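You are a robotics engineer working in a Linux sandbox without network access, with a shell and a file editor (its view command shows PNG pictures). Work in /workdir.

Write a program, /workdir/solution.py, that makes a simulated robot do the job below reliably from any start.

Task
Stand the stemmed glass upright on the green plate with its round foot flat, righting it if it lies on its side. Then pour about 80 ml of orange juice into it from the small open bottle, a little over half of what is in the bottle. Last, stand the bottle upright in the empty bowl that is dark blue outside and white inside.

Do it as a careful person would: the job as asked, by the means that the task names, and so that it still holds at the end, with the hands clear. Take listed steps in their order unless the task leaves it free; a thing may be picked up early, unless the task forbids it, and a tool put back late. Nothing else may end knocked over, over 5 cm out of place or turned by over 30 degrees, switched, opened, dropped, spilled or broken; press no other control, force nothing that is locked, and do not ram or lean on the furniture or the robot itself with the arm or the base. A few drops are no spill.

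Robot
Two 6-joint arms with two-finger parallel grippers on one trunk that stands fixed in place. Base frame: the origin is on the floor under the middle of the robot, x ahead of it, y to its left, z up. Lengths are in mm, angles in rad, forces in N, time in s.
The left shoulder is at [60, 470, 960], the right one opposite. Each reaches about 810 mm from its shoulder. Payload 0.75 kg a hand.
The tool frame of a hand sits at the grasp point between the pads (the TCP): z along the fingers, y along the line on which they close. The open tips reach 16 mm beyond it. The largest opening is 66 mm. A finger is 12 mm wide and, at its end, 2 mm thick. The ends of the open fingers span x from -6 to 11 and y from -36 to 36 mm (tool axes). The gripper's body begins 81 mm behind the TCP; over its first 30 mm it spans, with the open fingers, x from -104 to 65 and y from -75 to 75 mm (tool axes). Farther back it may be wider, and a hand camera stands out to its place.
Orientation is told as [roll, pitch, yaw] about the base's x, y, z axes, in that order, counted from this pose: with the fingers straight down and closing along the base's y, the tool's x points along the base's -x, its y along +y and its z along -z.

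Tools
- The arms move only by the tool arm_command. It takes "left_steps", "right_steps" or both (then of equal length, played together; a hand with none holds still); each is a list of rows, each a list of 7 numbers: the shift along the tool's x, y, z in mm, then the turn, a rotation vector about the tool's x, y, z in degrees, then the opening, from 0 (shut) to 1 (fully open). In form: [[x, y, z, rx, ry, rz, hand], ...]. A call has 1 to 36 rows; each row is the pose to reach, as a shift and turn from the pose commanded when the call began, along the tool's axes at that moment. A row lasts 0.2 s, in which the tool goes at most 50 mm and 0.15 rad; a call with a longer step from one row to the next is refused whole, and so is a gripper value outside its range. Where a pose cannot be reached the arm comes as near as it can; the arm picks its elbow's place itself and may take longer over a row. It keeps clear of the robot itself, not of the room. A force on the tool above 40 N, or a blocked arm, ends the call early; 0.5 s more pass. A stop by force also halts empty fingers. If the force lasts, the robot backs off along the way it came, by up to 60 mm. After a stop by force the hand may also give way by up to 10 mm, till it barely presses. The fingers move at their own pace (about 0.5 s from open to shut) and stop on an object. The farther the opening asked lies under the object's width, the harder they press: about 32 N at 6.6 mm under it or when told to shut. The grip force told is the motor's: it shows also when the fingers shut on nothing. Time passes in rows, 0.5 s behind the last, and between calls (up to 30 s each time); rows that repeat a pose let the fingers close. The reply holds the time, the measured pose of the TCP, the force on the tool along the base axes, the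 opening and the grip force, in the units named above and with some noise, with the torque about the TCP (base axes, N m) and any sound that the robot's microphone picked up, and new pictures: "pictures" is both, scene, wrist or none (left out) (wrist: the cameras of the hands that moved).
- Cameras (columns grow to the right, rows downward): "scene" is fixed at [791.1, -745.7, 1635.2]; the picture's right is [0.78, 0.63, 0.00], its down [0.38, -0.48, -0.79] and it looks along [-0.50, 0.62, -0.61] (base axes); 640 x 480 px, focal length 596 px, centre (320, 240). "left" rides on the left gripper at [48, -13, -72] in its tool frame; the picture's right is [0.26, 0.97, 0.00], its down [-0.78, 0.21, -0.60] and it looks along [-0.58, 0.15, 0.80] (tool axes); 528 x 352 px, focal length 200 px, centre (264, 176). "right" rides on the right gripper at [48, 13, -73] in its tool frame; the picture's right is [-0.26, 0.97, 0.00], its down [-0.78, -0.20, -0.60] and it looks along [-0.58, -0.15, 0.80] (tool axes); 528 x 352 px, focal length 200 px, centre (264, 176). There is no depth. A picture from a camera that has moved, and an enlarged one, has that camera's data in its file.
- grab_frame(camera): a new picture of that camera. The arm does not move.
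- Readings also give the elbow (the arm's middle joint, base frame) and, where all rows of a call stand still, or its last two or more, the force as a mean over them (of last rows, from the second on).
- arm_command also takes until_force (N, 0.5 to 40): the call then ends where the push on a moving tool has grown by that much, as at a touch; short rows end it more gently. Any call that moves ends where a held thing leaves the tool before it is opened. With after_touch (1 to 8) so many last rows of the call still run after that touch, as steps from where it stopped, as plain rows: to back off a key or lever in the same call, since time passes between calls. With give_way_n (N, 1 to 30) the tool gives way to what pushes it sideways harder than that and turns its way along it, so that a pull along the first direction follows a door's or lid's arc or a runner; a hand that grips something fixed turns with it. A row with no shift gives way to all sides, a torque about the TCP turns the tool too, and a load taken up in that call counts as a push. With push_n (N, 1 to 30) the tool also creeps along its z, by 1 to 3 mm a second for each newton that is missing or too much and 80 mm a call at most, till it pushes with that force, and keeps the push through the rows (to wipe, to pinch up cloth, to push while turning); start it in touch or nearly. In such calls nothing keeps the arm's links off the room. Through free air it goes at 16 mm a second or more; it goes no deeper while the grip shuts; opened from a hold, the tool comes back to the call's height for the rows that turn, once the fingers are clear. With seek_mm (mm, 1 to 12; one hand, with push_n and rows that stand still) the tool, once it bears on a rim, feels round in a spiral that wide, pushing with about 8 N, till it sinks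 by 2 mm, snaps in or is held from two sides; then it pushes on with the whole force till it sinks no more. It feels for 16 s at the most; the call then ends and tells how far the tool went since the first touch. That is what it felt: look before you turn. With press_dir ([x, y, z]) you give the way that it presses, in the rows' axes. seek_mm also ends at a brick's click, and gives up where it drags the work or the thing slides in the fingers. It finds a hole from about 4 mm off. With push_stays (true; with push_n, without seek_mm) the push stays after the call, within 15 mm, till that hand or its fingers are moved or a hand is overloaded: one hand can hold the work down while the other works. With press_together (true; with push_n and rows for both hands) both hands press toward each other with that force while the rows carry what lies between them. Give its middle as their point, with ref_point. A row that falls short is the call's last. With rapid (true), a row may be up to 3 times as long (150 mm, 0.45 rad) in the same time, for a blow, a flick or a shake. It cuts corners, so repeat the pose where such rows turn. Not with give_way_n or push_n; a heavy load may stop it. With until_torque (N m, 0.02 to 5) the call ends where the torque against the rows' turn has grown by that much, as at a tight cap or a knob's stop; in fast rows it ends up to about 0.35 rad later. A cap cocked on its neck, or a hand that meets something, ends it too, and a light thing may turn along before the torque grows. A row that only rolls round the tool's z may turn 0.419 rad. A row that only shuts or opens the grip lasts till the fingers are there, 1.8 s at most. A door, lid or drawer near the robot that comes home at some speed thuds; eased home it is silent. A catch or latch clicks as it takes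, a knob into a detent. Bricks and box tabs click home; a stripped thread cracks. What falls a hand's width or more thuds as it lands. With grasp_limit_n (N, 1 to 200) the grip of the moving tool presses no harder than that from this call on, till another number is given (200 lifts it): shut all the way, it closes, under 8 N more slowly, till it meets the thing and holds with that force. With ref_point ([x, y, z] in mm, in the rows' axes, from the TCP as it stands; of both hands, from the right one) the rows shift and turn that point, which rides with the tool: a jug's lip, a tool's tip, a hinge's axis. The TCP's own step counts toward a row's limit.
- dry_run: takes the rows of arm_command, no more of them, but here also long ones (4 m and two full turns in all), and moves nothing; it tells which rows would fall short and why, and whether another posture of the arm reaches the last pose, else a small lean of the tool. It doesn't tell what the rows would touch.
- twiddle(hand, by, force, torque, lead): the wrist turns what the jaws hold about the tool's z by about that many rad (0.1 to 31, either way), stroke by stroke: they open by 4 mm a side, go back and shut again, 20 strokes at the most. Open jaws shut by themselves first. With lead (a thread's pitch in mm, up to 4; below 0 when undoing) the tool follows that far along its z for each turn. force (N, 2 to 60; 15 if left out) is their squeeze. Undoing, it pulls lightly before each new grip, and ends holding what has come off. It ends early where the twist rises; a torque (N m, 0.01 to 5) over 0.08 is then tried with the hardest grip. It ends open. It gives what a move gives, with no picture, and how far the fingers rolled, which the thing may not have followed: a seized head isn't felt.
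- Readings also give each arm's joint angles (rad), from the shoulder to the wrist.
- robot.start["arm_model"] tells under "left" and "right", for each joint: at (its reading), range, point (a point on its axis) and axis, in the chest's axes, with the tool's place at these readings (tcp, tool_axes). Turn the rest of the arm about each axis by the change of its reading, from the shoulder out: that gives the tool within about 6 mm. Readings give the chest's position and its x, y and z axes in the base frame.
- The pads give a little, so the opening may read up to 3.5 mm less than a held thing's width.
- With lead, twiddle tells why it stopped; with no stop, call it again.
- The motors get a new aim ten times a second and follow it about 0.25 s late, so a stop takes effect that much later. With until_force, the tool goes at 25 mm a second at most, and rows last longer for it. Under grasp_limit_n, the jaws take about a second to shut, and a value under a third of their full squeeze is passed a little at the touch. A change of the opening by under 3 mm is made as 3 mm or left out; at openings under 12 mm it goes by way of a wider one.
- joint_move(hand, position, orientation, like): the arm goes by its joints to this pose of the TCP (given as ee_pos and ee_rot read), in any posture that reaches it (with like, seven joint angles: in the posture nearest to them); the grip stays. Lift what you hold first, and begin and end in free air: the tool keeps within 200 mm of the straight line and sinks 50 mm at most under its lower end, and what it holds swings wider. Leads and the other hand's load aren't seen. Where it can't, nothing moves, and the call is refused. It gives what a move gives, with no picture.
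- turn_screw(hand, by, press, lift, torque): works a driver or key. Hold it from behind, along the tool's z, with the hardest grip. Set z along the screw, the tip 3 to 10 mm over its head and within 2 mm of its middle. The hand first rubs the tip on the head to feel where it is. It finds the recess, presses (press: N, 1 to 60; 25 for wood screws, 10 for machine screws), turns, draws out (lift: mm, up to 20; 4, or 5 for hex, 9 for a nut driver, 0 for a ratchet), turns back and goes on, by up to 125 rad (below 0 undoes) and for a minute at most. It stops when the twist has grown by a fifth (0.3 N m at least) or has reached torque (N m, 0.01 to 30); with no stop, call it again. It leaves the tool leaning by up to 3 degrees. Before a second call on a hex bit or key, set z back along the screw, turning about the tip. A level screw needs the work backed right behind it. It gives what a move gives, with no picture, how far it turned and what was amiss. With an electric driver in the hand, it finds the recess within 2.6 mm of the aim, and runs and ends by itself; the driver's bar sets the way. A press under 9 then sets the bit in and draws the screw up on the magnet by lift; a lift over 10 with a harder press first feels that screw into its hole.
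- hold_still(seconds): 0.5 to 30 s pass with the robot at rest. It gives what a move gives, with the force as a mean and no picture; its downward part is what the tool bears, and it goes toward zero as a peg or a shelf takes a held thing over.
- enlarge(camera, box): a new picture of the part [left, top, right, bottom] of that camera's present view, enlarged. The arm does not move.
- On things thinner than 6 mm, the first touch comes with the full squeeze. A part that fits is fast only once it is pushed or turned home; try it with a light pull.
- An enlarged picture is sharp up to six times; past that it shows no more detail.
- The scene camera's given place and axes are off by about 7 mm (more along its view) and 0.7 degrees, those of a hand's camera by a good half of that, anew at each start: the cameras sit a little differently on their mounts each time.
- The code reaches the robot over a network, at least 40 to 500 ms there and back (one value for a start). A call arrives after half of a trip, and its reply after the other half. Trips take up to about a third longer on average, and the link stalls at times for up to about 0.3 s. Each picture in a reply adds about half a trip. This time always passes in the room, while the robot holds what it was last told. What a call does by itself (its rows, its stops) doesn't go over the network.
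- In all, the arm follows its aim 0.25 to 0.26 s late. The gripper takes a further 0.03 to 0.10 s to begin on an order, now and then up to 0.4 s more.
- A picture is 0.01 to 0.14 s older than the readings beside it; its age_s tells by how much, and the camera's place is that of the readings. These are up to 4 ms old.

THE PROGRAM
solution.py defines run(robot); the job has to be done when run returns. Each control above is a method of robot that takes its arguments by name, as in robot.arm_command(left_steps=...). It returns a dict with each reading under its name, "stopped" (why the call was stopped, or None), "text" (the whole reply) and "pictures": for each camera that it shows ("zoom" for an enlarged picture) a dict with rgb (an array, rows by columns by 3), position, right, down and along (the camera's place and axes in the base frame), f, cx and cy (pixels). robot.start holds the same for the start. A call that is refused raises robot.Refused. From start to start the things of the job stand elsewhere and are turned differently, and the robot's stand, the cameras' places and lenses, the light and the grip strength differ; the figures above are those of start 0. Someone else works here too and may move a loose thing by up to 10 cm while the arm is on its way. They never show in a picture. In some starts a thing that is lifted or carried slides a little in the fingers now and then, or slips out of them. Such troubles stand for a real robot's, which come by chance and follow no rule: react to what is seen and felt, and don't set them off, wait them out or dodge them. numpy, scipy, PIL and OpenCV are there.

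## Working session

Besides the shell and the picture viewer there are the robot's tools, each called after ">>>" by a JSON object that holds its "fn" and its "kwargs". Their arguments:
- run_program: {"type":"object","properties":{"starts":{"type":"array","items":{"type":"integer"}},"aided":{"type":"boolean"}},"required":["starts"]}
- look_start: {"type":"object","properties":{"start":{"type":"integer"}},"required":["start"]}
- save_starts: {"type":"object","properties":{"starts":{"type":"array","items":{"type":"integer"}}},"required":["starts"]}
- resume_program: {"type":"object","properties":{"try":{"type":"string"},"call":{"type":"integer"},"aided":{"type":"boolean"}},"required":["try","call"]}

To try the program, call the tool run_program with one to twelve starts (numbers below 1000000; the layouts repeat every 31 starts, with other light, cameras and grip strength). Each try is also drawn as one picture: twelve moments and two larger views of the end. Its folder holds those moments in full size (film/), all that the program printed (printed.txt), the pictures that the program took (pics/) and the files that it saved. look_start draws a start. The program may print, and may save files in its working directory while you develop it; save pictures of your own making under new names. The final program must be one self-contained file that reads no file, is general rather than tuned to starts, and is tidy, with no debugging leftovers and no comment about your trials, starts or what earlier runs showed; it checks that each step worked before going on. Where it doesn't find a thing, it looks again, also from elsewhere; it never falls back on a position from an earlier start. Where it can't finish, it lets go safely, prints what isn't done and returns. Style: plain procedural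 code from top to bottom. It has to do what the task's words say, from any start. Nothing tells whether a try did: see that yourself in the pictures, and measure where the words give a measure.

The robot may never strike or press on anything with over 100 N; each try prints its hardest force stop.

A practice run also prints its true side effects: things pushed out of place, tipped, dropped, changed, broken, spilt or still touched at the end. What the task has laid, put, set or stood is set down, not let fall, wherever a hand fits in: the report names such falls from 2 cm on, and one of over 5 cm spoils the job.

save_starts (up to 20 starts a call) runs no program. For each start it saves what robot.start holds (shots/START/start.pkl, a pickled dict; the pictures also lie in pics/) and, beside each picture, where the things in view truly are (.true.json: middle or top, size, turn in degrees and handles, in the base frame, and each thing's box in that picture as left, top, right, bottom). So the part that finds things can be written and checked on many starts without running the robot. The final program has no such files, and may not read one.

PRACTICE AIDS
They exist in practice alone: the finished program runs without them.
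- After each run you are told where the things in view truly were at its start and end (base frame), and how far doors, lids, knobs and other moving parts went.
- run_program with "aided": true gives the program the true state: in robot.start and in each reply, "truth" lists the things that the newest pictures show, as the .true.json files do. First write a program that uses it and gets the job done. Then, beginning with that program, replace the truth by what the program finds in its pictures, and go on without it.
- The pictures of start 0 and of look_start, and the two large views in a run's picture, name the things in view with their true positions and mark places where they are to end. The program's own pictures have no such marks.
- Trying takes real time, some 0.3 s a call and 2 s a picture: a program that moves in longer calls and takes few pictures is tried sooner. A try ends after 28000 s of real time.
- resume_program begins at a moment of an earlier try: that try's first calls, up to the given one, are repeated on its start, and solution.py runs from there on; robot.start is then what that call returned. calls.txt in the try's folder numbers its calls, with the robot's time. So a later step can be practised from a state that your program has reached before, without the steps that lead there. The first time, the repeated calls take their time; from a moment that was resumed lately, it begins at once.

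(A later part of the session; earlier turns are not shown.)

```bash
cd /workdir; cut -c1-150 runs/007_start8/dbg.txt | grep -v '^left\|^chest'
```

```text
jmove right t 4.9 err [ 0.6 -0.2  1. ] [-0.6 -0.1  0.2] F [0.9, -0.5, 7.3] w 65.9 0.0 q [ 0.616 -0.143  1.957  0.175 -0.028 -0.185] want [ 0.62 -0.14 
   now 4.9 [ 0.6 -0.2  1. ] [-0.6 -0.1  0.2] [ -3.   0.  -6. -16.  12.   4.] [0.9, -0.5, 7.3]
   hold 6.6 [ 0.7 -0.1  0.5] [-0.6 -0.1  0.2] [ -1.   0.  -6. -15.  12.   4.] [1.1, -0.7, 6.3]
   hold 8.4 [ 0.6  0.  -0.2] [-0.6  0.1  0.2] [-1.  0. -5. -8. 12. -3.] [0.4, -1.6, 5.7]
   hold 10.2 [0.7 0.1 0.1] [-0.2 -0.3 -0. ] [-1.  2. -1. -8. -2.  1.] [3.2, -0.5, 7.1]
move right t 11.7 err [0.5 0.9 3. ] [-0.3 -0.5  0.1] F [1.5, 1.9, 6.8] w 65.9 0.0 q [0.623, -0.042, 0.0, 2.131, 0.044, -0.312, -0.049]
   now 11.7 [0.5 0.9 3. ] [-0.3 -0.5  0.1] [  4.  -2.  -6.  20.   5. -27.] [1.5, 1.9, 6.8]
   hold 13.5 [-0.1  1.3  1.7] [-0.4 -0.4  0.1] [  4.  -2.  -4.  13.   5. -22.] [1.1, 1.5, 5.8]
   hold 15.3 [-0.3  1.4  1.2] [-0.5 -0.4  0.1] [  4.  -2.  -2.  13.   5. -22.] [0.5, 2.4, 5.0]
   hold 17.0 [-0.5  1.3  0.7] [-0.5 -0.4  0.1] [  4.   0.  -2.  13.   3. -22.] [-0.1, 1.0, 4.9]
move right t 18.2 err [-0.6  0.7  3.8] [-0.3 -0.6  0.1] F [2.9, 0.9, 7.9] w 65.9 0.1 q [0.623, -0.037, 0.0, 2.142, 0.037, -0.328, -0.044]
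   now 18.2 [-0.6  0.7  3.8] [-0.3 -0.6  0.1] [  4.  -6.  -4.  14.   6. -24.] [2.9, 0.9, 7.9]
   hold 20.0 [-0.9  0.6  3.2] [-0.4 -0.5  0.1] [  4.  -6.  -3.  14.   6. -24.] [1.8, -0.6, 5.9]
move right t 21.2 err [-0.4  1.7  4.1] [-0.2 -0.6  0.3] F [0.2, 0.9, 6.9] w 65.9 0.0 q [0.623, -0.026, 0.0, 2.147, 0.031, -0.344, -0.038]
   now 21.2 [-0.4  1.7  4.1] [-0.2 -0.6  0.3] [  4.  -4.  -7.   9.   8. -19.] [0.2, 0.9, 6.9]
   hold 22.9 [-0.4  1.3  3.3] [-0.3 -0.5  0.2] [  4.  -4.  -5.   9.   8. -19.] [-0.8, 0.7, 5.1]
move right t 24.1 err [-0.8  1.2 -3.1] [-0.4 -0.1  0.2] F [-0.4, -2.0, -1.9] w 65.9 0.1 q [0.623, -0.026, 0.0, 2.149, 0.031, -0.339, -0.035]
   now 24.1 [-0.8  1.2 -3.1] [-0.4 -0.1  0.2] [  4.   5.   3.   8.  -5. -15.] [-0.4, -2.0, -1.9]
   hold 25.9 [-0.8  1.2 -3.1] [-0.4 -0.1  0.2] [  4.   5.   3.   8.  -3. -15.] [-1.4, -1.9, -1.0]
move right t 27.0 err [-0.7  1.9 -9.8] [-0.9  0.6  0.2] F [-4.7, -3.8, -6.2] w 65.9 0.1 q [0.623, -0.026, 0.0, 2.143, 0.028, -0.318, -0.033]
   now 27.0 [-0.7  1.9 -9.8] [-0.9  0.6  0.2] [  4.  14.   6.   4.  -1. -11.] [-4.7, -3.8, -6.2]
   hold 28.8 [-0.3  2.  -8.9] [-0.9  0.6  0.2] [  4.  14.   5.   4.   1. -11.] [-3.9, -3.3, -5.3]
move right t 31.4 err [  0.9   3.4 -18.3] [-1.4  1.3  0.3] F [-0.2, 1.2, -9.9] w 65.9 0.1 q [0.623, -0.12, 0.0, 1.979, 0.127, -0.045, -0.134]
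   now 31.4 [  0.9   3.4 -18.3] [-1.4  1.3  0.3] [  4.  23.  16. -64.  -5.  55.] [-0.2, 1.2, -9.9]
   hold 33.1 [  1.1   2.9 -17.4] [-1.3  1.2  0.3] [  2.  23.  14. -57.  -4.  48.] [1.2, 1.9, -8.0]
   hold 34.9 [  1.    3.  -16.4] [-1.3  1.2  0.3] [  2.  23.  13. -57.  -4.  48.] [1.9, 1.7, -6.9]
   hold 36.7 [  1.4   2.9 -15.7] [-1.2  1.1  0.3] [  2.  21.  11. -57.  -4.  48.] [2.3, 2.7, -5.9]
move right t 37.8 err [ -1.5   1.1 -11.9] [-1.2  0.7  0.2] F [-6.1, -2.7, -7.9] w 65.9 0.1 q [0.616, -0.122, 0.0, 1.969, 0.094, -0.045, -0.105]
   now 37.8 [ -1.5   1.1 -11.9] [-1.2  0.7  0.2] [   7.    8.   20.  133.   -6. -144.] [-6.1, -2.7, -7.9]
   hold 39.6 [ -1.4   1.1 -11.2] [-1.1  0.6  0.2] [   5.    8.   18.  133.   -5. -144.] [-4.7, -2.6, -6.4]
move right t 40.8 err [-0.9 -2.1 -6.9] [-0.7  0.5  0.2] F [-9.4, -5.8, -4.8] w 65.9 0.0 q [0.618, -0.122, 0.0, 1.955, 0.143, -0.037, -0.148]
   now 40.8 [-0.9 -2.1 -6.9] [-0.7  0.5  0.2] [  -4.   -1.   16. -146.    3.  138.] [-9.4, -5.8, -4.8]
   hold 42.6 [-1.  -1.8 -6.3] [-0.6  0.4  0.1] [  -4.   -1.   14. -144.    3.  138.] [-7.1, -4.2, -4.8]
move right t 43.9 err [-39.7 -21.8  -4.2] [-0.6  0.2  0.5] F [-13.8, -6.5, -5.4] w 65.9 0.0 q [0.62, 0.061, 0.0, 1.735, 0.202, -0.005, -0.209]
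   now 43.9 [-39.7 -21.8  -4.2] [-0.6  0.2  0.5] [   9. -143.  201.  197.  -47. -204.] [-13.8, -6.5, -5.4]
   hold 45.7 [-39.2 -21.9  -3.6] [-0.6  0.1  0.5] [   9. -141.  197.  190.  -45. -199.] [-11.0, -6.4, -4.6]
   hold 47.4 [-38.9 -21.9  -3.2] [-0.6  0.1  0.5] [   7. -141.  196.  190.  -45. -199.] [-10.9, -5.3, -3.8]
   hold 49.2 [-38.4 -22.1  -3. ] [-0.6  0.1  0.6] [   7. -141.  194.  189.  -45. -197.] [-9.5, -5.2, -4.9]
STOP stopped in row 2 (right hand): the force on the tool changed by as much as was asked; the commanded pose now lies on the row's line, as far along
move right t 50.5 err [-38.  -21.9  66.2] [-0.6  0.1  0.5] F [-6.8, -3.8, -3.4] w 65.9 0.1 q [0.618, 0.065, 0.0, 1.728, 0.22, -0.005, -0.227]
   now 50.5 [0. 0. 0.] [0. 0. 0.] [   0.   -0.   -0.  124.    1. -123.] [-6.8, -3.8, -3.4]
   hold 52.3 [0.4 0.3 1.5] [-0.1  0.1  0.1] [   0.    1.   -5.  115.    6. -118.] [-12.4, -5.4, -5.3]
STOP stopped in row 2 (right hand): the force on the tool changed by as much as was asked; the commanded pose now lies on the row's line, as far along
move right t 53.6 err [-34.2 -20.1  -0.9] [-0.6  0.1  0.4] F [10.0, 5.3, 1.8] w 65.9 0.1 q [0.616, 0.077, 0.0, 1.703, 0.215, 0.009, -0.223]
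   now 53.6 [0. 0. 0.] [0. 0. 0.] [  -0.    0.   -1.  216.    2. -217.] [10.0, 5.3, 1.8]
   hold 55.4 [-0.2  0.1 -0.4] [-0.1  0.   0.1] [  -0.    0.    1.  212.    2. -214.] [7.9, 4.1, 2.4]
time: 55.4
right_ee_pos: [525.6, -140.0, 1148.7]
right_ee_rot: [-0.037, -1.353, 0.656]
right_contact_force: [7.9, 4.1, 2.4]
right_mean force: [9.21, 5.06, 2.11]
right_ft_torque: [0.18, -0.22, -0.11]
right_grip_width: 65.9
right_gripper_force: 0.0
right_joint angles: [0.616, 0.077, 0.0, 1.705, 0.211, 0.009, -0.22]
right_elbow: [127.1, -422.8, 1254.9]
```

```bash
cd /workdir; ls; ls src dev runs; cat src/a_base.py; cat dev/lib0.py
```

```text
dev
pics
runs
shots
solution.py
src
start0
dev:
lib0.py
list.py
m0.png
m1.png
m2.png
m3.png
m4.png
mont.py
t.py
v.png
v2.png
viz.py

runs:
003_start3
004_start8
005_start8
006_start0
006_start1
006_start12
006_start14
006_start20
006_start3
006_start5
006_start6
007_start8

src:
a_base.py
b_vision.py
"""Stand a stemmed glass on a plate, pour 80 ml of juice into it, and stand the bottle in a bowl.

Lengths are in mm. A pose is a pair (position, 3 x 3 matrix of axes) in the base frame. The arms'
readings are some degrees off, so every fine move goes by what a camera sees relative to a hand,
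or by what it sees of two things at once.
"""
import cv2
import numpy as np
from scipy.spatial.transform import Rotation

COUNTER = 900.0
WANTED_ML = 80.0
UP = np.array([0.0, 0.0, 1.0])

# The things, each in its own frame: origin in the middle of its base, z along its axis.
GLASS_HEIGHT = 154.0
GLASS_RINGS = ((39.7, 0.8), (49.5, 110.0), (52.5, 153.3))  # radius and height of foot, bowl's base, rim
STEM = ((3.8, 22.0), (3.8, 92.0))                          # radius and height at both ends
GLASS_WALL = ((50.7, 116.0), (52.7, 149.0))
PLATE_RIM = (100.0, 19.0)
PLATE_FLOOR = 9.0
BOWL_RIM = (75.0, 67.0)
BOWL_FLOOR = 11.0
BOTTLE_HALF_WIDTH = 23.8
BOTTLE_CHAMFER = 4.5
BOTTLE_SHOULDER = 94.0
BOTTLE_NECK = (18.2, 112.0)
BOTTLE_MOUTH = (16.0, 127.5)
JUICE_HALF_WIDTH = 23.2
JUICE_POWER = 3.2                                          # the cavity's section is a superellipse
JUICE_FLOOR = 2.0


# ---------------------------------------------------------------- geometry

def unit(v):
    return np.asarray(v, float) / np.linalg.norm(v, axis=-1, keepdims=True)


def turn(vector):
    return Rotation.from_rotvec(vector).as_matrix()


def turn_of(matrix):
    return Rotation.from_matrix(matrix).as_rotvec()


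def angle(a, b):
    """Angle between two directions, in degrees."""
    return np.degrees(np.arccos(np.clip(unit(a) @ unit(b), -1, 1)))


def swing(a, b):
    """The smallest turn that takes direction a to direction b."""
    axis = np.cross(unit(a), unit(b))
    return turn(axis / max(np.linalg.norm(axis), 1e-9) * np.radians(angle(a, b)))


def heading(azimuth):
    return np.array([np.cos(np.radians(azimuth)), np.sin(np.radians(azimuth)), 0.0])


def azimuth_of(v):
    return np.degrees(np.arctan2(v[1], v[0]))


def level_distance(a, b):
    return np.hypot(a[0] - b[0], a[1] - b[1])


def yawed(azimuth):
    return turn(UP * np.radians(azimuth))


def compose(a, b):
    return a[0] + a[1] @ b[0], a[1] @ b[1]


def inverse(a):
    return -a[1].T @ a[0], a[1].T

import numpy as np, cv2, pickle, time
from scipy.spatial.transform import Rotation as Rot
R0=np.diag([-1.,1,-1])
def rotv(v): return Rot.from_rotvec(v).as_matrix()
def logr(R): return Rot.from_matrix(R).as_rotvec()
def pose_of(r,h): return np.array(r[h+'_ee_pos'],float), Rot.from_euler('xyz',r[h+'_ee_rot']).as_matrix()@R0
def tool(az,down,roll=0):
    "fingers point to azimuth az, dipped by down degrees; roll about z"
    return Rot.from_euler('ZY',[az,down-90],degrees=True).as_matrix()@R0@Rot.from_euler('z',roll,degrees=True).as_matrix()
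LOG=[]
class S: pass
def init(robot):
    S.robot=robot; S.last=robot.start
    S.cmd={h:pose_of(robot.start,h) for h in ('left','right')}
    S.grip={'left':1.,'right':1.}
def keep(tag,r):
    LOG.append((tag,r)); 
    if 'left_ee_pos' in r: S.last=r
    return r
def rows_to(h,poses,grip):
    p0,Ra=S.cmd[h]; rows=[]
    for p,R in poses: rows.append([*map(float,Ra.T@(p-p0)),*map(float,np.degrees(logr(Ra.T@R))),float(grip)])
    return rows
def move(h,p,R,grip=None,step=35,rstep=.11,rest=1,tag='move',**kw):
    p=np.array(p,float)
    if grip is not None: S.grip[h]=grip
    p0,Ra=S.cmd[h]; w=logr(Ra.T@R)
    n=int(max(1,np.ceil(np.linalg.norm(p-p0)/step),np.ceil(np.linalg.norm(w)/rstep)))
    poses=[(p0+(p-p0)*k/n,Ra@rotv(w*k/n)) for k in range(1,n+1)]+[(p,R)]*rest
    while poses:
        part,poses=poses[:36],poses[36:]
        r=keep(tag,S.robot.arm_command(**{h+'_steps':rows_to(h,part,S.grip[h])},**kw))
        S.cmd[h]=part[-1]
        if r['stopped']:
            print('STOP',r['stopped']); S.cmd[h]=pose_of(r,h); break
    q,Q=pose_of(r,h)
    print(tag,h,'t',r['time'],'err',(q-p).round(1),np.degrees(logr(Q@R.T)).round(1),'F',r[h+'_contact_force'],'w',r[h+'_grip_width'],r[h+'_gripper_force'],'q',r[h+'_joint angles'])
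    return r
def proj(c,P):
    d=np.asarray(P,float)-c['position']; z=d@c['along']
    return np.stack([c['cx']+c['f']*(d@c['right'])/z,c['cy']+c['f']*(d@c['down'])/z],-1)
def zoom(cam,c,P,half,tag='zoom'):
    u,v=proj(c,P); k=c['f']*half/((np.array(P)-c['position'])@c['along'])
    H,W=c['rgb'].shape[:2]
    box=[int(max(0,u-k*W/H)),int(max(0,v-k)),int(min(W,u+k*W/H)),int(min(H,v+k))]
    return keep(tag,S.robot.enlarge(camera=cam,box=box))
def truth(r,name):
    for t in r.get('truth',[]) if isinstance(r.get('truth'),list) else r['truth']['things']:
        if t['name']==name: return t
def dump(): pickle.dump(LOG,open('log.pkl','wb'))
SH={'left':np.array([60.,470,960]),'right':np.array([60.,-470,960])}
SG={'left':np.array([-1,1,1,-1,1,-1.]),'right':np.ones(6)}
LU=np.hypot(59.55,300); AU=np.arctan2(59.55,300); LF=300.; LT=199.7
LIM=np.array([[-3.05,3.05],[-1.815,1.2217],[.035,3.1067],[-3.05,3.05],[-1.83,2.199],[-3.05,3.05]])
def Rz(a): return rotv([0,0,a])
def Ry(a): return rotv([0,a,0])
def Rx(a): return rotv([a,0,0])
TT=Ry(-np.pi/2)@R0
def q6(r,h): return np.delete(np.array(r[h+'_joint angles']),2)
def fk(h,q):
    a=q*SG[h]; B=Rz(a[0])
    e=SH[h]+B@Ry(a[1]+AU)@[0,0,LU]; F=B@Ry(a[1]+a[2]-np.pi/2); w=e+F[:,0]*LF
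    R=F@Rx(a[3])@Ry(a[4])@Rx(a[5])@TT
    return w+R[:,2]*LT,R,e,w
def ik(h,p,R,like):
    w=p-R[:,2]*LT-SH[h]; d=np.linalg.norm(w); a0=np.arctan2(w[1],w[0])
    c=(LU**2+d*d-LF**2)/(2*LU*d)
    if abs(c)>1: return None
    a1=np.pi/2-np.arcsin(w[2]/d)-np.arccos(c)-AU
    a2=np.pi-np.arccos((LU**2+LF**2-d*d)/(2*LU*LF))+AU
    M=(Rz(a0)@Ry(a1+a2-np.pi/2)).T@R@TT.T
    best=None
    for s in (1,-1):
        a4=s*np.arccos(np.clip(M[0,0],-1,1))
        a3=np.arctan2(s*M[1,0],-s*M[2,0]) if abs(a4)>1e-4 else like[3]*SG[h][3]
        N=(Rx(a3)@Ry(a4)).T@M; a5=np.arctan2(N[2,1],N[1,1])
        q=np.array([a0,a1,a2,a3,a4,a5])*SG[h]
        if best is None or np.abs(q-like).sum()<np.abs(best-like).sum(): best=q
    return best
def jmove(h,p,R,like=None,grip=None,qstep=.10,step=35,rest=1,tag='jmove',**kw):
    if grip is not None: S.grip[h]=grip
    qa=ik(h,*S.cmd[h],q6(S.last,h)); qb=ik(h,np.array(p,float),R,qa if like is None else np.array(like))
    n=1
    while True:
        P=[fk(h,qa+(qb-qa)*k/n)[:2] for k in range(n+1)]
        if np.abs(qb-qa).max()/n<qstep and all(np.linalg.norm(a[0]-b[0])<step and np.linalg.norm(logr(a[1].T@b[1]))<.12 for a,b in zip(P,P[1:])): break
        n+=1
    poses=P[1:]+[P[-1]]*rest
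    while poses:
        part,poses=poses[:36],poses[36:]
        r=keep(tag,S.robot.arm_command(**{h+'_steps':rows_to(h,part,S.grip[h])},**kw))
        S.cmd[h]=part[-1]
        if r['stopped']:
            print('STOP',r['stopped']); S.cmd[h]=pose_of(r,h); break
    q,Q=pose_of(r,h)
    print(tag,h,'t',r['time'],'err',(q-p).round(1),np.degrees(logr(Q@R.T)).round(1),'F',r[h+'_contact_force'],'w',r[h+'_grip_width'],r[h+'_gripper_force'],'q',q6(r,h),'want',qb.round(2))
    return r
def unit(v): v=np.array(v,float); return v/np.linalg.norm(v)
CAM={'left':np.array([48,-13,-72.]),'right':np.array([48,13,-72.])}
def hdir(az): return np.array([np.cos(np.radians(az)),np.sin(np.radians(az)),0])
def azim(v): return np.degrees(np.arctan2(v[1],v[0]))
```

```bash
cd /workdir; cat src/b_vision.py; cat dev/viz.py dev/mont.py
```

```text
# ---------------------------------------------------------------- pictures

def axes_of(picture):
    return np.column_stack([picture["right"], picture["down"], picture["along"]])


def project(picture, points):
    local = (points - picture["position"]) @ axes_of(picture)
    return local[..., :2] / np.maximum(local[..., 2:], 1.0) * picture["f"] + [picture["cx"] - 0.5, picture["cy"] - 0.5]


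def point_at_height(picture, pixel, height):
    """Where the rays through pixels meet the level plane at a height."""
    flat = (np.asarray(pixel, float) - [picture["cx"] - 0.5, picture["cy"] - 0.5]) / picture["f"]
    ray = flat @ axes_of(picture)[:, :2].T + picture["along"]
    return picture["position"] + ray * (height - picture["position"][2]) / np.minimum(ray[..., 2:], -1e-3)


def pixels_per_mm(picture, point):
    return picture["f"] / max((point - picture["position"]) @ picture["along"], 1.0)


def in_picture(picture, pixels, margin=2):
    rows, columns = picture["rgb"].shape[:2]
    return (pixels >= margin).all(-1) & (pixels < [columns - margin, rows - margin]).all(-1)


def sample(image, pixels):
    grid = pixels.reshape(len(pixels), -1, 2).astype(np.float32)
    values = cv2.remap(image, grid, None, cv2.INTER_LINEAR, borderMode=cv2.BORDER_REPLICATE)
    return values.reshape(pixels.shape[:-1] + (-1,))


def log_colours(picture, blur=0.8):
    return np.log(cv2.GaussianBlur(picture["rgb"].astype(np.float32), (0, 0), blur) + 10)


def ramp(values, low, high):
    return np.clip((values - low) / (high - low), 0, 1)


def orangeness(picture):
    red, green, blue = cv2.split(log_colours(picture))
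    return ramp(red - blue, 0.9, 1.6) * ramp(red - green, 0.25, 0.4) * ramp(red - green, 1.15, 1.0)


def greenness(picture):
    red, green, blue = cv2.split(log_colours(picture))
    return ramp(green - red, -0.08, 0.0) * ramp(2 * green - red - blue, 0.1, 0.22) * ramp(green, 3.7, 4.1)


def whiteness(picture):
    red, green, blue = cv2.split(log_colours(picture))
    return ramp(np.abs(red - blue), 0.6, 0.4) * ramp(2 * green - red - blue, 0.3, 0.2) * ramp(blue, 4.3, 4.8)


# ---------------------------------------------------------------- outlines
# An outline takes the camera's place and the vertical (both in the thing's frame) and the juice
# level. It gives points, their tangents, and how far each point rises with the level.

def ring(radius, height, count):
    a = np.linspace(0, 2 * np.pi, count, endpoint=False)
    out = np.column_stack([np.cos(a), np.sin(a), np.zeros(count)])
    return out * radius + UP * height, np.cross(UP, out), np.zeros(count)


def flanks(eye, low, high, count):
    """The two lines along which a round wall is seen from the side; low and high: radius, height."""
    aside = np.degrees(np.arccos(min(low[0] / max(np.hypot(*eye[:2]), 1e-6), 1.0)))
    points = [heading(azimuth_of(eye) + sign * aside) * radius + UP * z
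              for sign in (-1, 1) for radius, z in np.linspace(low, high, count)]
    return np.array(points), np.tile(UP, (2 * count, 1)), np.zeros(2 * count)


def joined(*parts):
    return tuple(np.concatenate(field) for field in zip(*parts))


def glass_outline(eye, up, level):
    foot, base, rim = GLASS_RINGS
    return joined(ring(*foot, 48), ring(*base, 60), ring(*rim, 60), flanks(eye, *STEM, 14), flanks(eye, *GLASS_WALL, 6))


def plate_outline(eye, up, level):
    return ring(*PLATE_RIM, 120)


def bowl_outline(eye, up, level):
    return ring(*BOWL_RIM, 120)


def juice_section(count):
    a = np.linspace(0, 2 * np.pi, count, endpoint=False)
    ray = np.column_stack([np.cos(a), np.sin(a), np.zeros(count)])
    points = JUICE_HALF_WIDTH * ray / (np.abs(ray) ** JUICE_POWER).sum(1, keepdims=True) ** (1 / JUICE_POWER)
    return points, unit(np.sign(ray) * np.abs(ray) ** (JUICE_POWER - 1))


def bottle_section():
    a, b = BOTTLE_HALF_WIDTH, BOTTLE_HALF_WIDTH - BOTTLE_CHAMFER
    side = np.array([(a, y, 0) for y in np.linspace(-b, b, 12)] + [((a + b) / 2, (a + b) / 2, 0)])
    out = np.array([(1, 0, 0)] * 12 + [unit((1, 1, 0))])
    quarters = [yawed(k * 90).T for k in range(4)]
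    return np.vstack([side @ q for q in quarters]), np.vstack([out @ q for q in quarters])


def column(eye, section, normals, low, tops, rises):
    """What shows of an upright column: the near edge of its base, its two flanks, its top edge."""
    tangents = np.cross(UP, normals)
    floor, top = section + UP * low, section + np.outer(tops, UP)
    facing = ((eye - section) * normals).sum(1) > 0
    on_floor = facing | (eye[2] < low)
    on_top = facing | (eye[2] > tops.mean() + 15)
    parts = [(floor[on_floor], tangents[on_floor], np.zeros(on_floor.sum())),
             (top[on_top], unit(np.roll(top, -1, 0) - np.roll(top, 1, 0))[on_top], np.full(on_top.sum(), rises))]
    aside = np.cross(section - eye, eye)[:, 2] / np.linalg.norm((section - eye)[:, :2], axis=1)
    share = np.linspace(0.1, 0.9, 16)
    for i in (aside.argmin(), aside.argmax()):
        parts.append((floor[i] + np.outer(share, top[i] - floor[i]), np.tile(UP, (16, 1)), np.zeros(16)))
    return joined(*parts)


def bottle_outline(eye, up, level):
    """The bottle, about upright, with its juice."""
    wall, wall_normals = bottle_section()
    juice, juice_normals = juice_section(88)
    return joined(column(eye, wall, wall_normals, 1.0, np.full(len(wall), BOTTLE_SHOULDER), 0.0),
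                  column(eye, juice, juice_normals, JUICE_FLOOR, level - juice @ up / up[2], 1.0),
                  ring(*BOTTLE_NECK, 30), ring(*BOTTLE_MOUTH, 30))


def traced(picture, outline, pose, level):
    """An outline as a picture would show it: points (base frame), pixels, normals, rise."""
    position, axes = pose
    points, tangents, rise = outline((picture["position"] - position) @ axes, axes[2], level)
    points = position + points @ axes.T
    pixels = project(picture, points)
    along = project(picture, points + 0.1 * tangents @ axes.T) - pixels
    normals = unit(along[:, ::-1] * [-1, 1] + 1e-9)
    seen = in_picture(picture, pixels)
    return points[seen], pixels[seen], normals[seen], rise[seen], len(seen)


def edge_profiles(image, pixels, normals, reach):
    """Strength of an edge (0 to 1) that runs along the outline, at whole pixels to both sides."""
    across = np.arange(-reach - 3, reach + 4)[None, :, None, None] * normals[:, None, None]
    along = np.arange(-3, 4, 1.5)[None, None, :, None] * (normals[:, ::-1] * [-1, 1])[:, None, None]
    profiles = sample(image, pixels[:, None, None] + across + along).mean(2)
    energy = (np.diff(profiles, axis=1) ** 2).mean(2)
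    strength = np.sqrt(sum(w * energy[:, k:k + 2 * reach + 1] for k, w in enumerate((.07, .17, .26, .26, .17, .07))))
    return strength


def fit_outline(picture, image, outline, pose, spread, reach, level=0.0, faint=0.02):
    """Moves a thing till its outline lies on the image's edges.

    spread holds how far it may stray from the given pose: mm along x, y, z, degrees about them,
    mm of level. Gives pose, level and the share of the outline that has an edge under it.
    """
    position, axes = pose
    weight = np.diag(1 / (np.array(spread, float) * [1, 1, 1, *np.radians([1, 1, 1]), 1]) ** 2)
    pivot = outline(UP * 1e3 + 500, UP, level)[0].mean(0) * UP
    strayed = np.zeros(7)
    scale = pixels_per_mm(picture, position + axes @ pivot)
    for width in np.geomspace(max(reach * scale, 2.5), 1.5, 14):
        points, pixels, normals, rise, _ = traced(picture, outline, (position, axes), level)
        if len(points) < 12:
            return (position, axes), level, 0.0
        span = int(2 * width) + 1
        offsets = np.arange(-span, span + 1)
        strength = edge_profiles(image, pixels, normals, span)
        peaks = (strength[:, 1:-1] >= strength[:, :-2]) & (strength[:, 1:-1] > strength[:, 2:])
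        merit = np.pad(peaks, ((0, 0), (1, 1))) * strength ** 2 / (strength ** 2 + faint ** 2)
        best = np.clip((merit * np.exp(-0.5 * (offsets / width) ** 2)).argmax(1), 1, 2 * span - 1)
        index = np.arange(len(points))
        before, peak, after = (strength[index, best + k] for k in (-1, 0, 1))
        miss = offsets[best] + np.clip(0.5 * (before - after) / np.minimum(before - 2 * peak + after, -1e-9), -1, 1)
        centre = position + axes @ pivot
        slope = np.column_stack([((project(picture, points + 0.01 * e) - pixels) * normals).sum(1) * 100 for e in np.eye(3)])
        jacobian = np.column_stack([slope, np.cross(points - centre, slope), slope @ axes[:, 2] * rise])
        step = np.zeros(7)
        for softness in (1.0, 0.5, 0.35):
            trust = merit[index, best] / (1 + ((miss - jacobian @ step) / (softness * width + 0.3)) ** 2)
            trust /= (0.5 * width + 0.5) ** 2
            step = np.linalg.solve(jacobian.T * trust @ jacobian + weight, jacobian.T * trust @ miss - weight @ strayed)
        strayed += step
        axes = turn(step[3:6]) @ axes
        position = centre + step[:3] - axes @ pivot
        level += step[6]
    count = traced(picture, outline, (position, axes), level)[4]
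    return (position, axes), level, (merit[index, best] * np.exp(-0.5 * (miss / 1.2) ** 2)).sum() / count


# ---------------------------------------------------------------- finding things

def edge_directions(picture):
    """Per pixel, the direction across the edges near it, as a vector at the doubled angle."""
    image = log_colours(picture)
    image -= cv2.GaussianBlur(image, (0, 0), 3)
    gx, gy = (cv2.Sobel(image, cv2.CV_32F, a, 1 - a, scale=1 / 8) for a in (1, 0))
    xx, yy, xy = (cv2.GaussianBlur(v.mean(2), (0, 0), 1.2) for v in (gx * gx, gy * gy, gx * gy))
    return np.dstack([xx - yy, 2 * xy]) / (xx + yy + 3 * np.median(xx + yy))[..., None]


def offsets_within(radius, step, lifts=(0,)):
    steps = np.arange(-(radius // step), radius // step + 1) * step
    return np.array([(x, y, z) for x in steps for y in steps for z in lifts if np.hypot(x, y) <= radius])


def search(picture, outline, guesses, offsets, grain, spread, tries=8):
    """Lays each guess (pose, level) on the picture at all offsets, and fits the likeliest of them.

    Gives the best fit as fit_outline does.
    """
    blur = max(grain / 2 * pixels_per_mm(picture, guesses[0][0][0]), 0.8)
    field = edge_directions(picture)
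    field = cv2.GaussianBlur(field, (0, 0), blur) - cv2.GaussianBlur(field, (0, 0), 4 * blur)
    camera = axes_of(picture)
    moved = (offsets @ camera).astype(np.float32)[:, None]
    found = []
    for (position, axes), level in guesses:
        points, tangents, _ = outline((picture["position"] - position) @ axes, axes[2], level)
        points, tangents = position + points[::2] @ axes.T, tangents[::2] @ axes.T
        along = project(picture, points + 0.1 * tangents) - project(picture, points)
        doubled = 2 * np.arctan2(along[:, 0], -along[:, 1])
        local = ((points - picture["position"]) @ camera).astype(np.float32) + moved
        pixels = local[..., :2] / np.maximum(local[..., 2:], 1) * np.float32(picture["f"])
        pixels += np.float32([picture["cx"] - 0.5, picture["cy"] - 0.5])
        values = cv2.remap(field, pixels, None, cv2.INTER_LINEAR)
        scores = (values[..., 0] @ np.cos(doubled) + values[..., 1] @ np.sin(doubled)) / len(points)
        for _ in range(2):
            best = scores.argmax()
            found.append((scores[best], (position + offsets[best], axes), level))
            scores[np.linalg.norm(offsets - offsets[best], axis=1) < 5 * grain] = -1
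    found.sort(key=lambda f: -f[0])
    image = log_colours(picture)
    fits = [fit_outline(picture, image, outline, pose, spread, grain, level) for _, pose, level in found[:tries]]
    return max(fits, key=lambda f: f[2])


def resting_glasses(place):
    """Guesses of the glass with its middle over a place: lying in any direction, or standing."""
    lying = [yawed(a) @ turn([0, np.radians(80), 0]) for a in range(0, 360, 10)]
    middle = np.array([place[0], place[1], COUNTER + 52])
    standing = np.array([place[0], place[1], COUNTER + PLATE_FLOOR / 2])
    return [((middle - axes[:, 2] * GLASS_HEIGHT / 2, axes), 0) for axes in lying] + [((standing, np.eye(3)), 0)]


def colour_spots(picture, colour, radius, height, around, within, count):
    """The likeliest places of a level disc of a colour, as (contrast with its surroundings, place)."""
    places = offsets_within(within, radius / 8) + [around[0], around[1], height]
    inside = np.vstack([ring(radius * share, 0, n)[0] for share, n in ((0.25, 6), (0.55, 12), (0.85, 18))])
    outside = ring(radius * 1.25, 0, 24)[0]
    means = [cv2.remap(colour, project(picture, places[:, None] + points).astype(np.float32), None,
                       cv2.INTER_LINEAR).mean(1) for points in (inside, outside)]
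    scores = means[0] - means[1]
    spots = []
    for _ in range(count):
        best = scores.argmax()
        spots.append((scores[best], places[best]))
        scores[np.linalg.norm(places - places[best], axis=1) < radius] = -1
    return spots


def find_dish(picture, colour, outline, rim, around, within, slack):
    """Pose of the plate or the bowl, or None. slack: the camera's error in mm and degrees."""
    image = log_colours(picture)
    spread = (25, 25, slack[0], slack[1], slack[1], 1, 1)
    best, most = None, 0.0
    for contrast, place in colour_spots(picture, colour(picture), rim[0], COUNTER + rim[1], around, within, 4):
        if contrast > 0.3:
            guess = (place - UP * rim[1], np.eye(3))
            pose, _, match = fit_outline(picture, image, outline, guess, spread, 6 + slack[0] / 2, faint=0.05)
            if match > 0.35 and contrast * match > most:
                best, most = pose, contrast * match
            DBG.append((round(contrast,2),round(match,2),pose[0].round()))
    return best

import sys; sys.path.insert(0,'/workdir/dev')
from mont import mont
import pickle,time
def overlay(c,items,gamma=1,text=None):
    im=(255*(c['rgb']/255.)**gamma).astype(np.uint8).copy()
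    for it,col in zip(items,[(0,255,255),(255,0,255),(0,255,0),(255,0,0)]):
        o,pose=it[:2]; lev=it[2] if len(it)>2 else 0
        for u in traced(c,o,pose,lev)[1]: cv2.circle(im,(int(round(u[0]*8)),int(round(u[1]*8))),5,col,-1,cv2.LINE_AA,3)
    if text: cv2.putText(im,text,(5,im.shape[0]-8),0,.5,(255,255,0),1,cv2.LINE_AA)
    return im
def truth(r,name):
    for t in r.get('truth',[]):
        if t['name']==name: return t
def load(run): return pickle.load(open(f'/workdir/runs/{run}/log.pkl','rb'))
np.set_printoptions(precision=2,suppress=True,linewidth=200)
import sys,os
from PIL import Image,ImageDraw
def mont(files,out,cols=3,labels=None,scale=1):
    ims=[Image.open(f).convert('RGB') if isinstance(f,str) else Image.fromarray(f) for f in files]
    if scale!=1: ims=[i.resize((int(i.width*scale),int(i.height*scale)),Image.LANCZOS) for i in ims]
    w=max(i.width for i in ims);h=max(i.height for i in ims)
    rows=(len(ims)+cols-1)//cols
    M=Image.new('RGB',(w*cols,h*rows))
    for k,i in enumerate(ims):
        if labels: ImageDraw.Draw(i).text((4,4),str(labels[k]),fill=(255,255,0))
        M.paste(i,((k%cols)*w,(k//cols)*h))
    M.save(out)
if __name__=='__main__':
    mont(sys.argv[3:],sys.argv[1],int(sys.argv[2]),[os.path.basename(f) for f in sys.argv[3:]])
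```

View /workdir/start0/pics/000_scene.png

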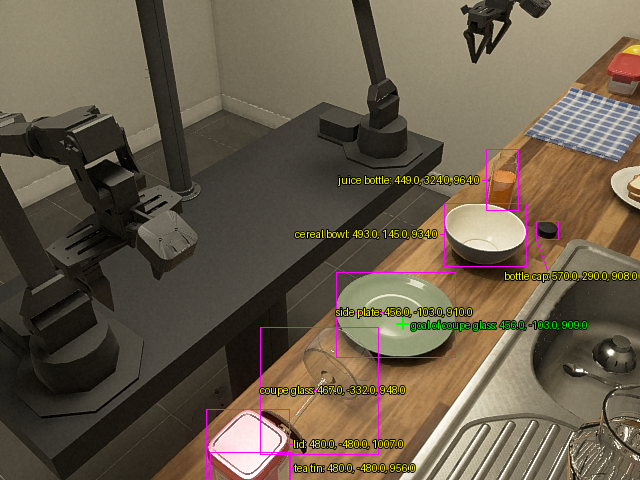

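```bash
cd /workdir; cat solution.py | tail -50; cat runs/007_start8/printed.txt | cut -c1-400; ls runs/006_start0 runs/006_start0/pics; cat shots/0/pics/*scene*.true.json | head -c 3000
```

```text
    return best
def jmove(h,p,R,like=None,grip=None,qstep=.10,step=35,rest=1,tag='jmove',**kw):
    if grip is not None: S.grip[h]=grip
    qa=ik(h,*S.cmd[h],q6(S.last,h)); qb=ik(h,np.array(p,float),R,qa if like is None else np.array(like))
    n=1
    while True:
        P=[fk(h,qa+(qb-qa)*k/n)[:2] for k in range(n+1)]
        if np.abs(qb-qa).max()/n<qstep and all(np.linalg.norm(a[0]-b[0])<step and np.linalg.norm(logr(a[1].T@b[1]))<.12 for a,b in zip(P,P[1:])): break
        n+=1
    poses=P[1:]+[P[-1]]*rest
    while poses:
        part,poses=poses[:36],poses[36:]
        r=keep(tag,S.robot.arm_command(**{h+'_steps':rows_to(h,part,S.grip[h])},**kw))
        S.cmd[h]=part[-1]
        if r['stopped']:
            print('STOP',r['stopped']); S.cmd[h]=pose_of(r,h); break
    q,Q=pose_of(r,h)
    print(tag,h,'t',r['time'],'err',(q-p).round(1),np.degrees(logr(Q@R.T)).round(1),'F',r[h+'_contact_force'],'w',r[h+'_grip_width'],r[h+'_gripper_force'],'q',q6(r,h),'want',qb.round(2))
    return r
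def unit(v): v=np.array(v,float); return v/np.linalg.norm(v)
CAM={'left':np.array([48,-13,-72.]),'right':np.array([48,13,-72.])}
def hdir(az): return np.array([np.cos(np.radians(az)),np.sin(np.radians(az)),0])
def azim(v): return np.degrees(np.arctan2(v[1],v[0]))
def run(robot):
    init(robot); st=keep('start',robot.start)
    import io,contextlib
    out=open('dbg.txt','w')
    with contextlib.redirect_stdout(out):
        h='right'
        def show(tag,r):
            q,Q=pose_of(r,h); p,R=S.cmd[h]
            print('  ',tag,r['time'],(q-p).round(1),np.degrees(logr(Q@R.T)).round(1),((q6(r,h)-ik(h,p,R,q6(r,h)))*1000).round(),r[h+'_contact_force'])
        def watch(n=3):
            show('now',S.last)
            for k in range(n): show('hold',keep('h',robot.hold_still(seconds=1.0)))
        R=tool(35,12)
        jmove(h,[470,-180,1150],R,like=[.6,0,2,0,-.3,0]); watch()
        move(h,[470,-180,1070],R); watch()
        move(h,[470,-180,1065],R); watch(1)
        move(h,[470,-180,1060],R); watch(1)
        move(h,[470,-180,1065],R); watch(1)
        move(h,[470,-180,1070],R); watch(1)
        move(h,[470,-180,1150],R,step=10); watch()
        move(h,[475,-180,1150],R); watch(1)
        move(h,[475,-175,1150],R); watch(1)
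        move(h,[560,-120,1150],R); watch()
        move(h,[560,-120,1080],R,step=8,rest=0,until_force=3); watch(1)
        move(h,[560,-120,1150],R,step=8,rest=0,until_force=3); watch(1)
        print(S.last['text'])
    out.close()
runs/006_start0:
calls.txt
film
film.png
log.pkl
pics
printed.txt
solution.py

runs/006_start0/pics:
000_left.json
000_left.png
000_right.json
000_right.png
000_scene.json
000_scene.png
001_zoom.json
001_zoom.png
002_zoom.json
002_zoom.png
003_zoom.json
003_zoom.png
004_zoom.json
004_zoom.png
005_left.json
005_left.png
006_zoom.json
006_zoom.png
007_right.json
007_right.png
009_zoom.json
009_zoom.png
010_right.json
010_right.png
011_left.json
011_left.png
012_zoom.json
012_zoom.png
{"time_s": 0.0, "things": [{"name": "coupe glass", "centre": [467.0, -332.0, 948.0], "size": [106.0, 106.0, 154.0], "yaw": -160.0, "tilt": 84, "foot_top_z": [875.0, 1021.0], "box": [260, 327, 378, 454]}, {"name": "side plate", "centre": [456.0, -103.0, 910.0], "size": [200.0, 197.0, 20.0], "yaw": 75.0, "tilt": 0, "foot_top_z": [900.0, 920.0], "box": [336, 272, 455, 357]}, {"name": "juice bottle", "centre": [449.0, 324.0, 964.0], "size": [49.0, 48.0, 128.0], "yaw": 115.0, "tilt": 0, "foot_top_z": [900.0, 1027.0], "box": [486, 149, 518, 210]}, {"name": "cereal bowl", "centre": [493.0, 145.0, 934.0], "size": [150.0, 148.0, 68.0], "yaw": -136.0, "tilt": 0, "foot_top_z": [900.0, 968.0], "box": [444, 203, 526, 266]}, {"name": "lid", "centre": [480.0, -480.0, 1007.0], "size": [82.0, 82.0, 18.0], "yaw": -90.0, "tilt": 0, "foot_top_z": [998.0, 1016.0], "box": [206, 409, 289, 480]}, {"name": "tea tin", "centre": [480.0, -480.0, 956.0], "size": [74.0, 74.0, 113.0], "yaw": -90.0, "tilt": 0, "foot_top_z": [900.0, 1013.0], "box": [210, 452, 290, 480]}, {"name": "bottle cap", "centre":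 [570.0, 290.0, 908.0], "size": [40.0, 39.0, 16.0], "yaw": -90.0, "tilt": 0, "foot_top_z": [900.0, 916.0], "box": [536, 221, 558, 239]}]}
```

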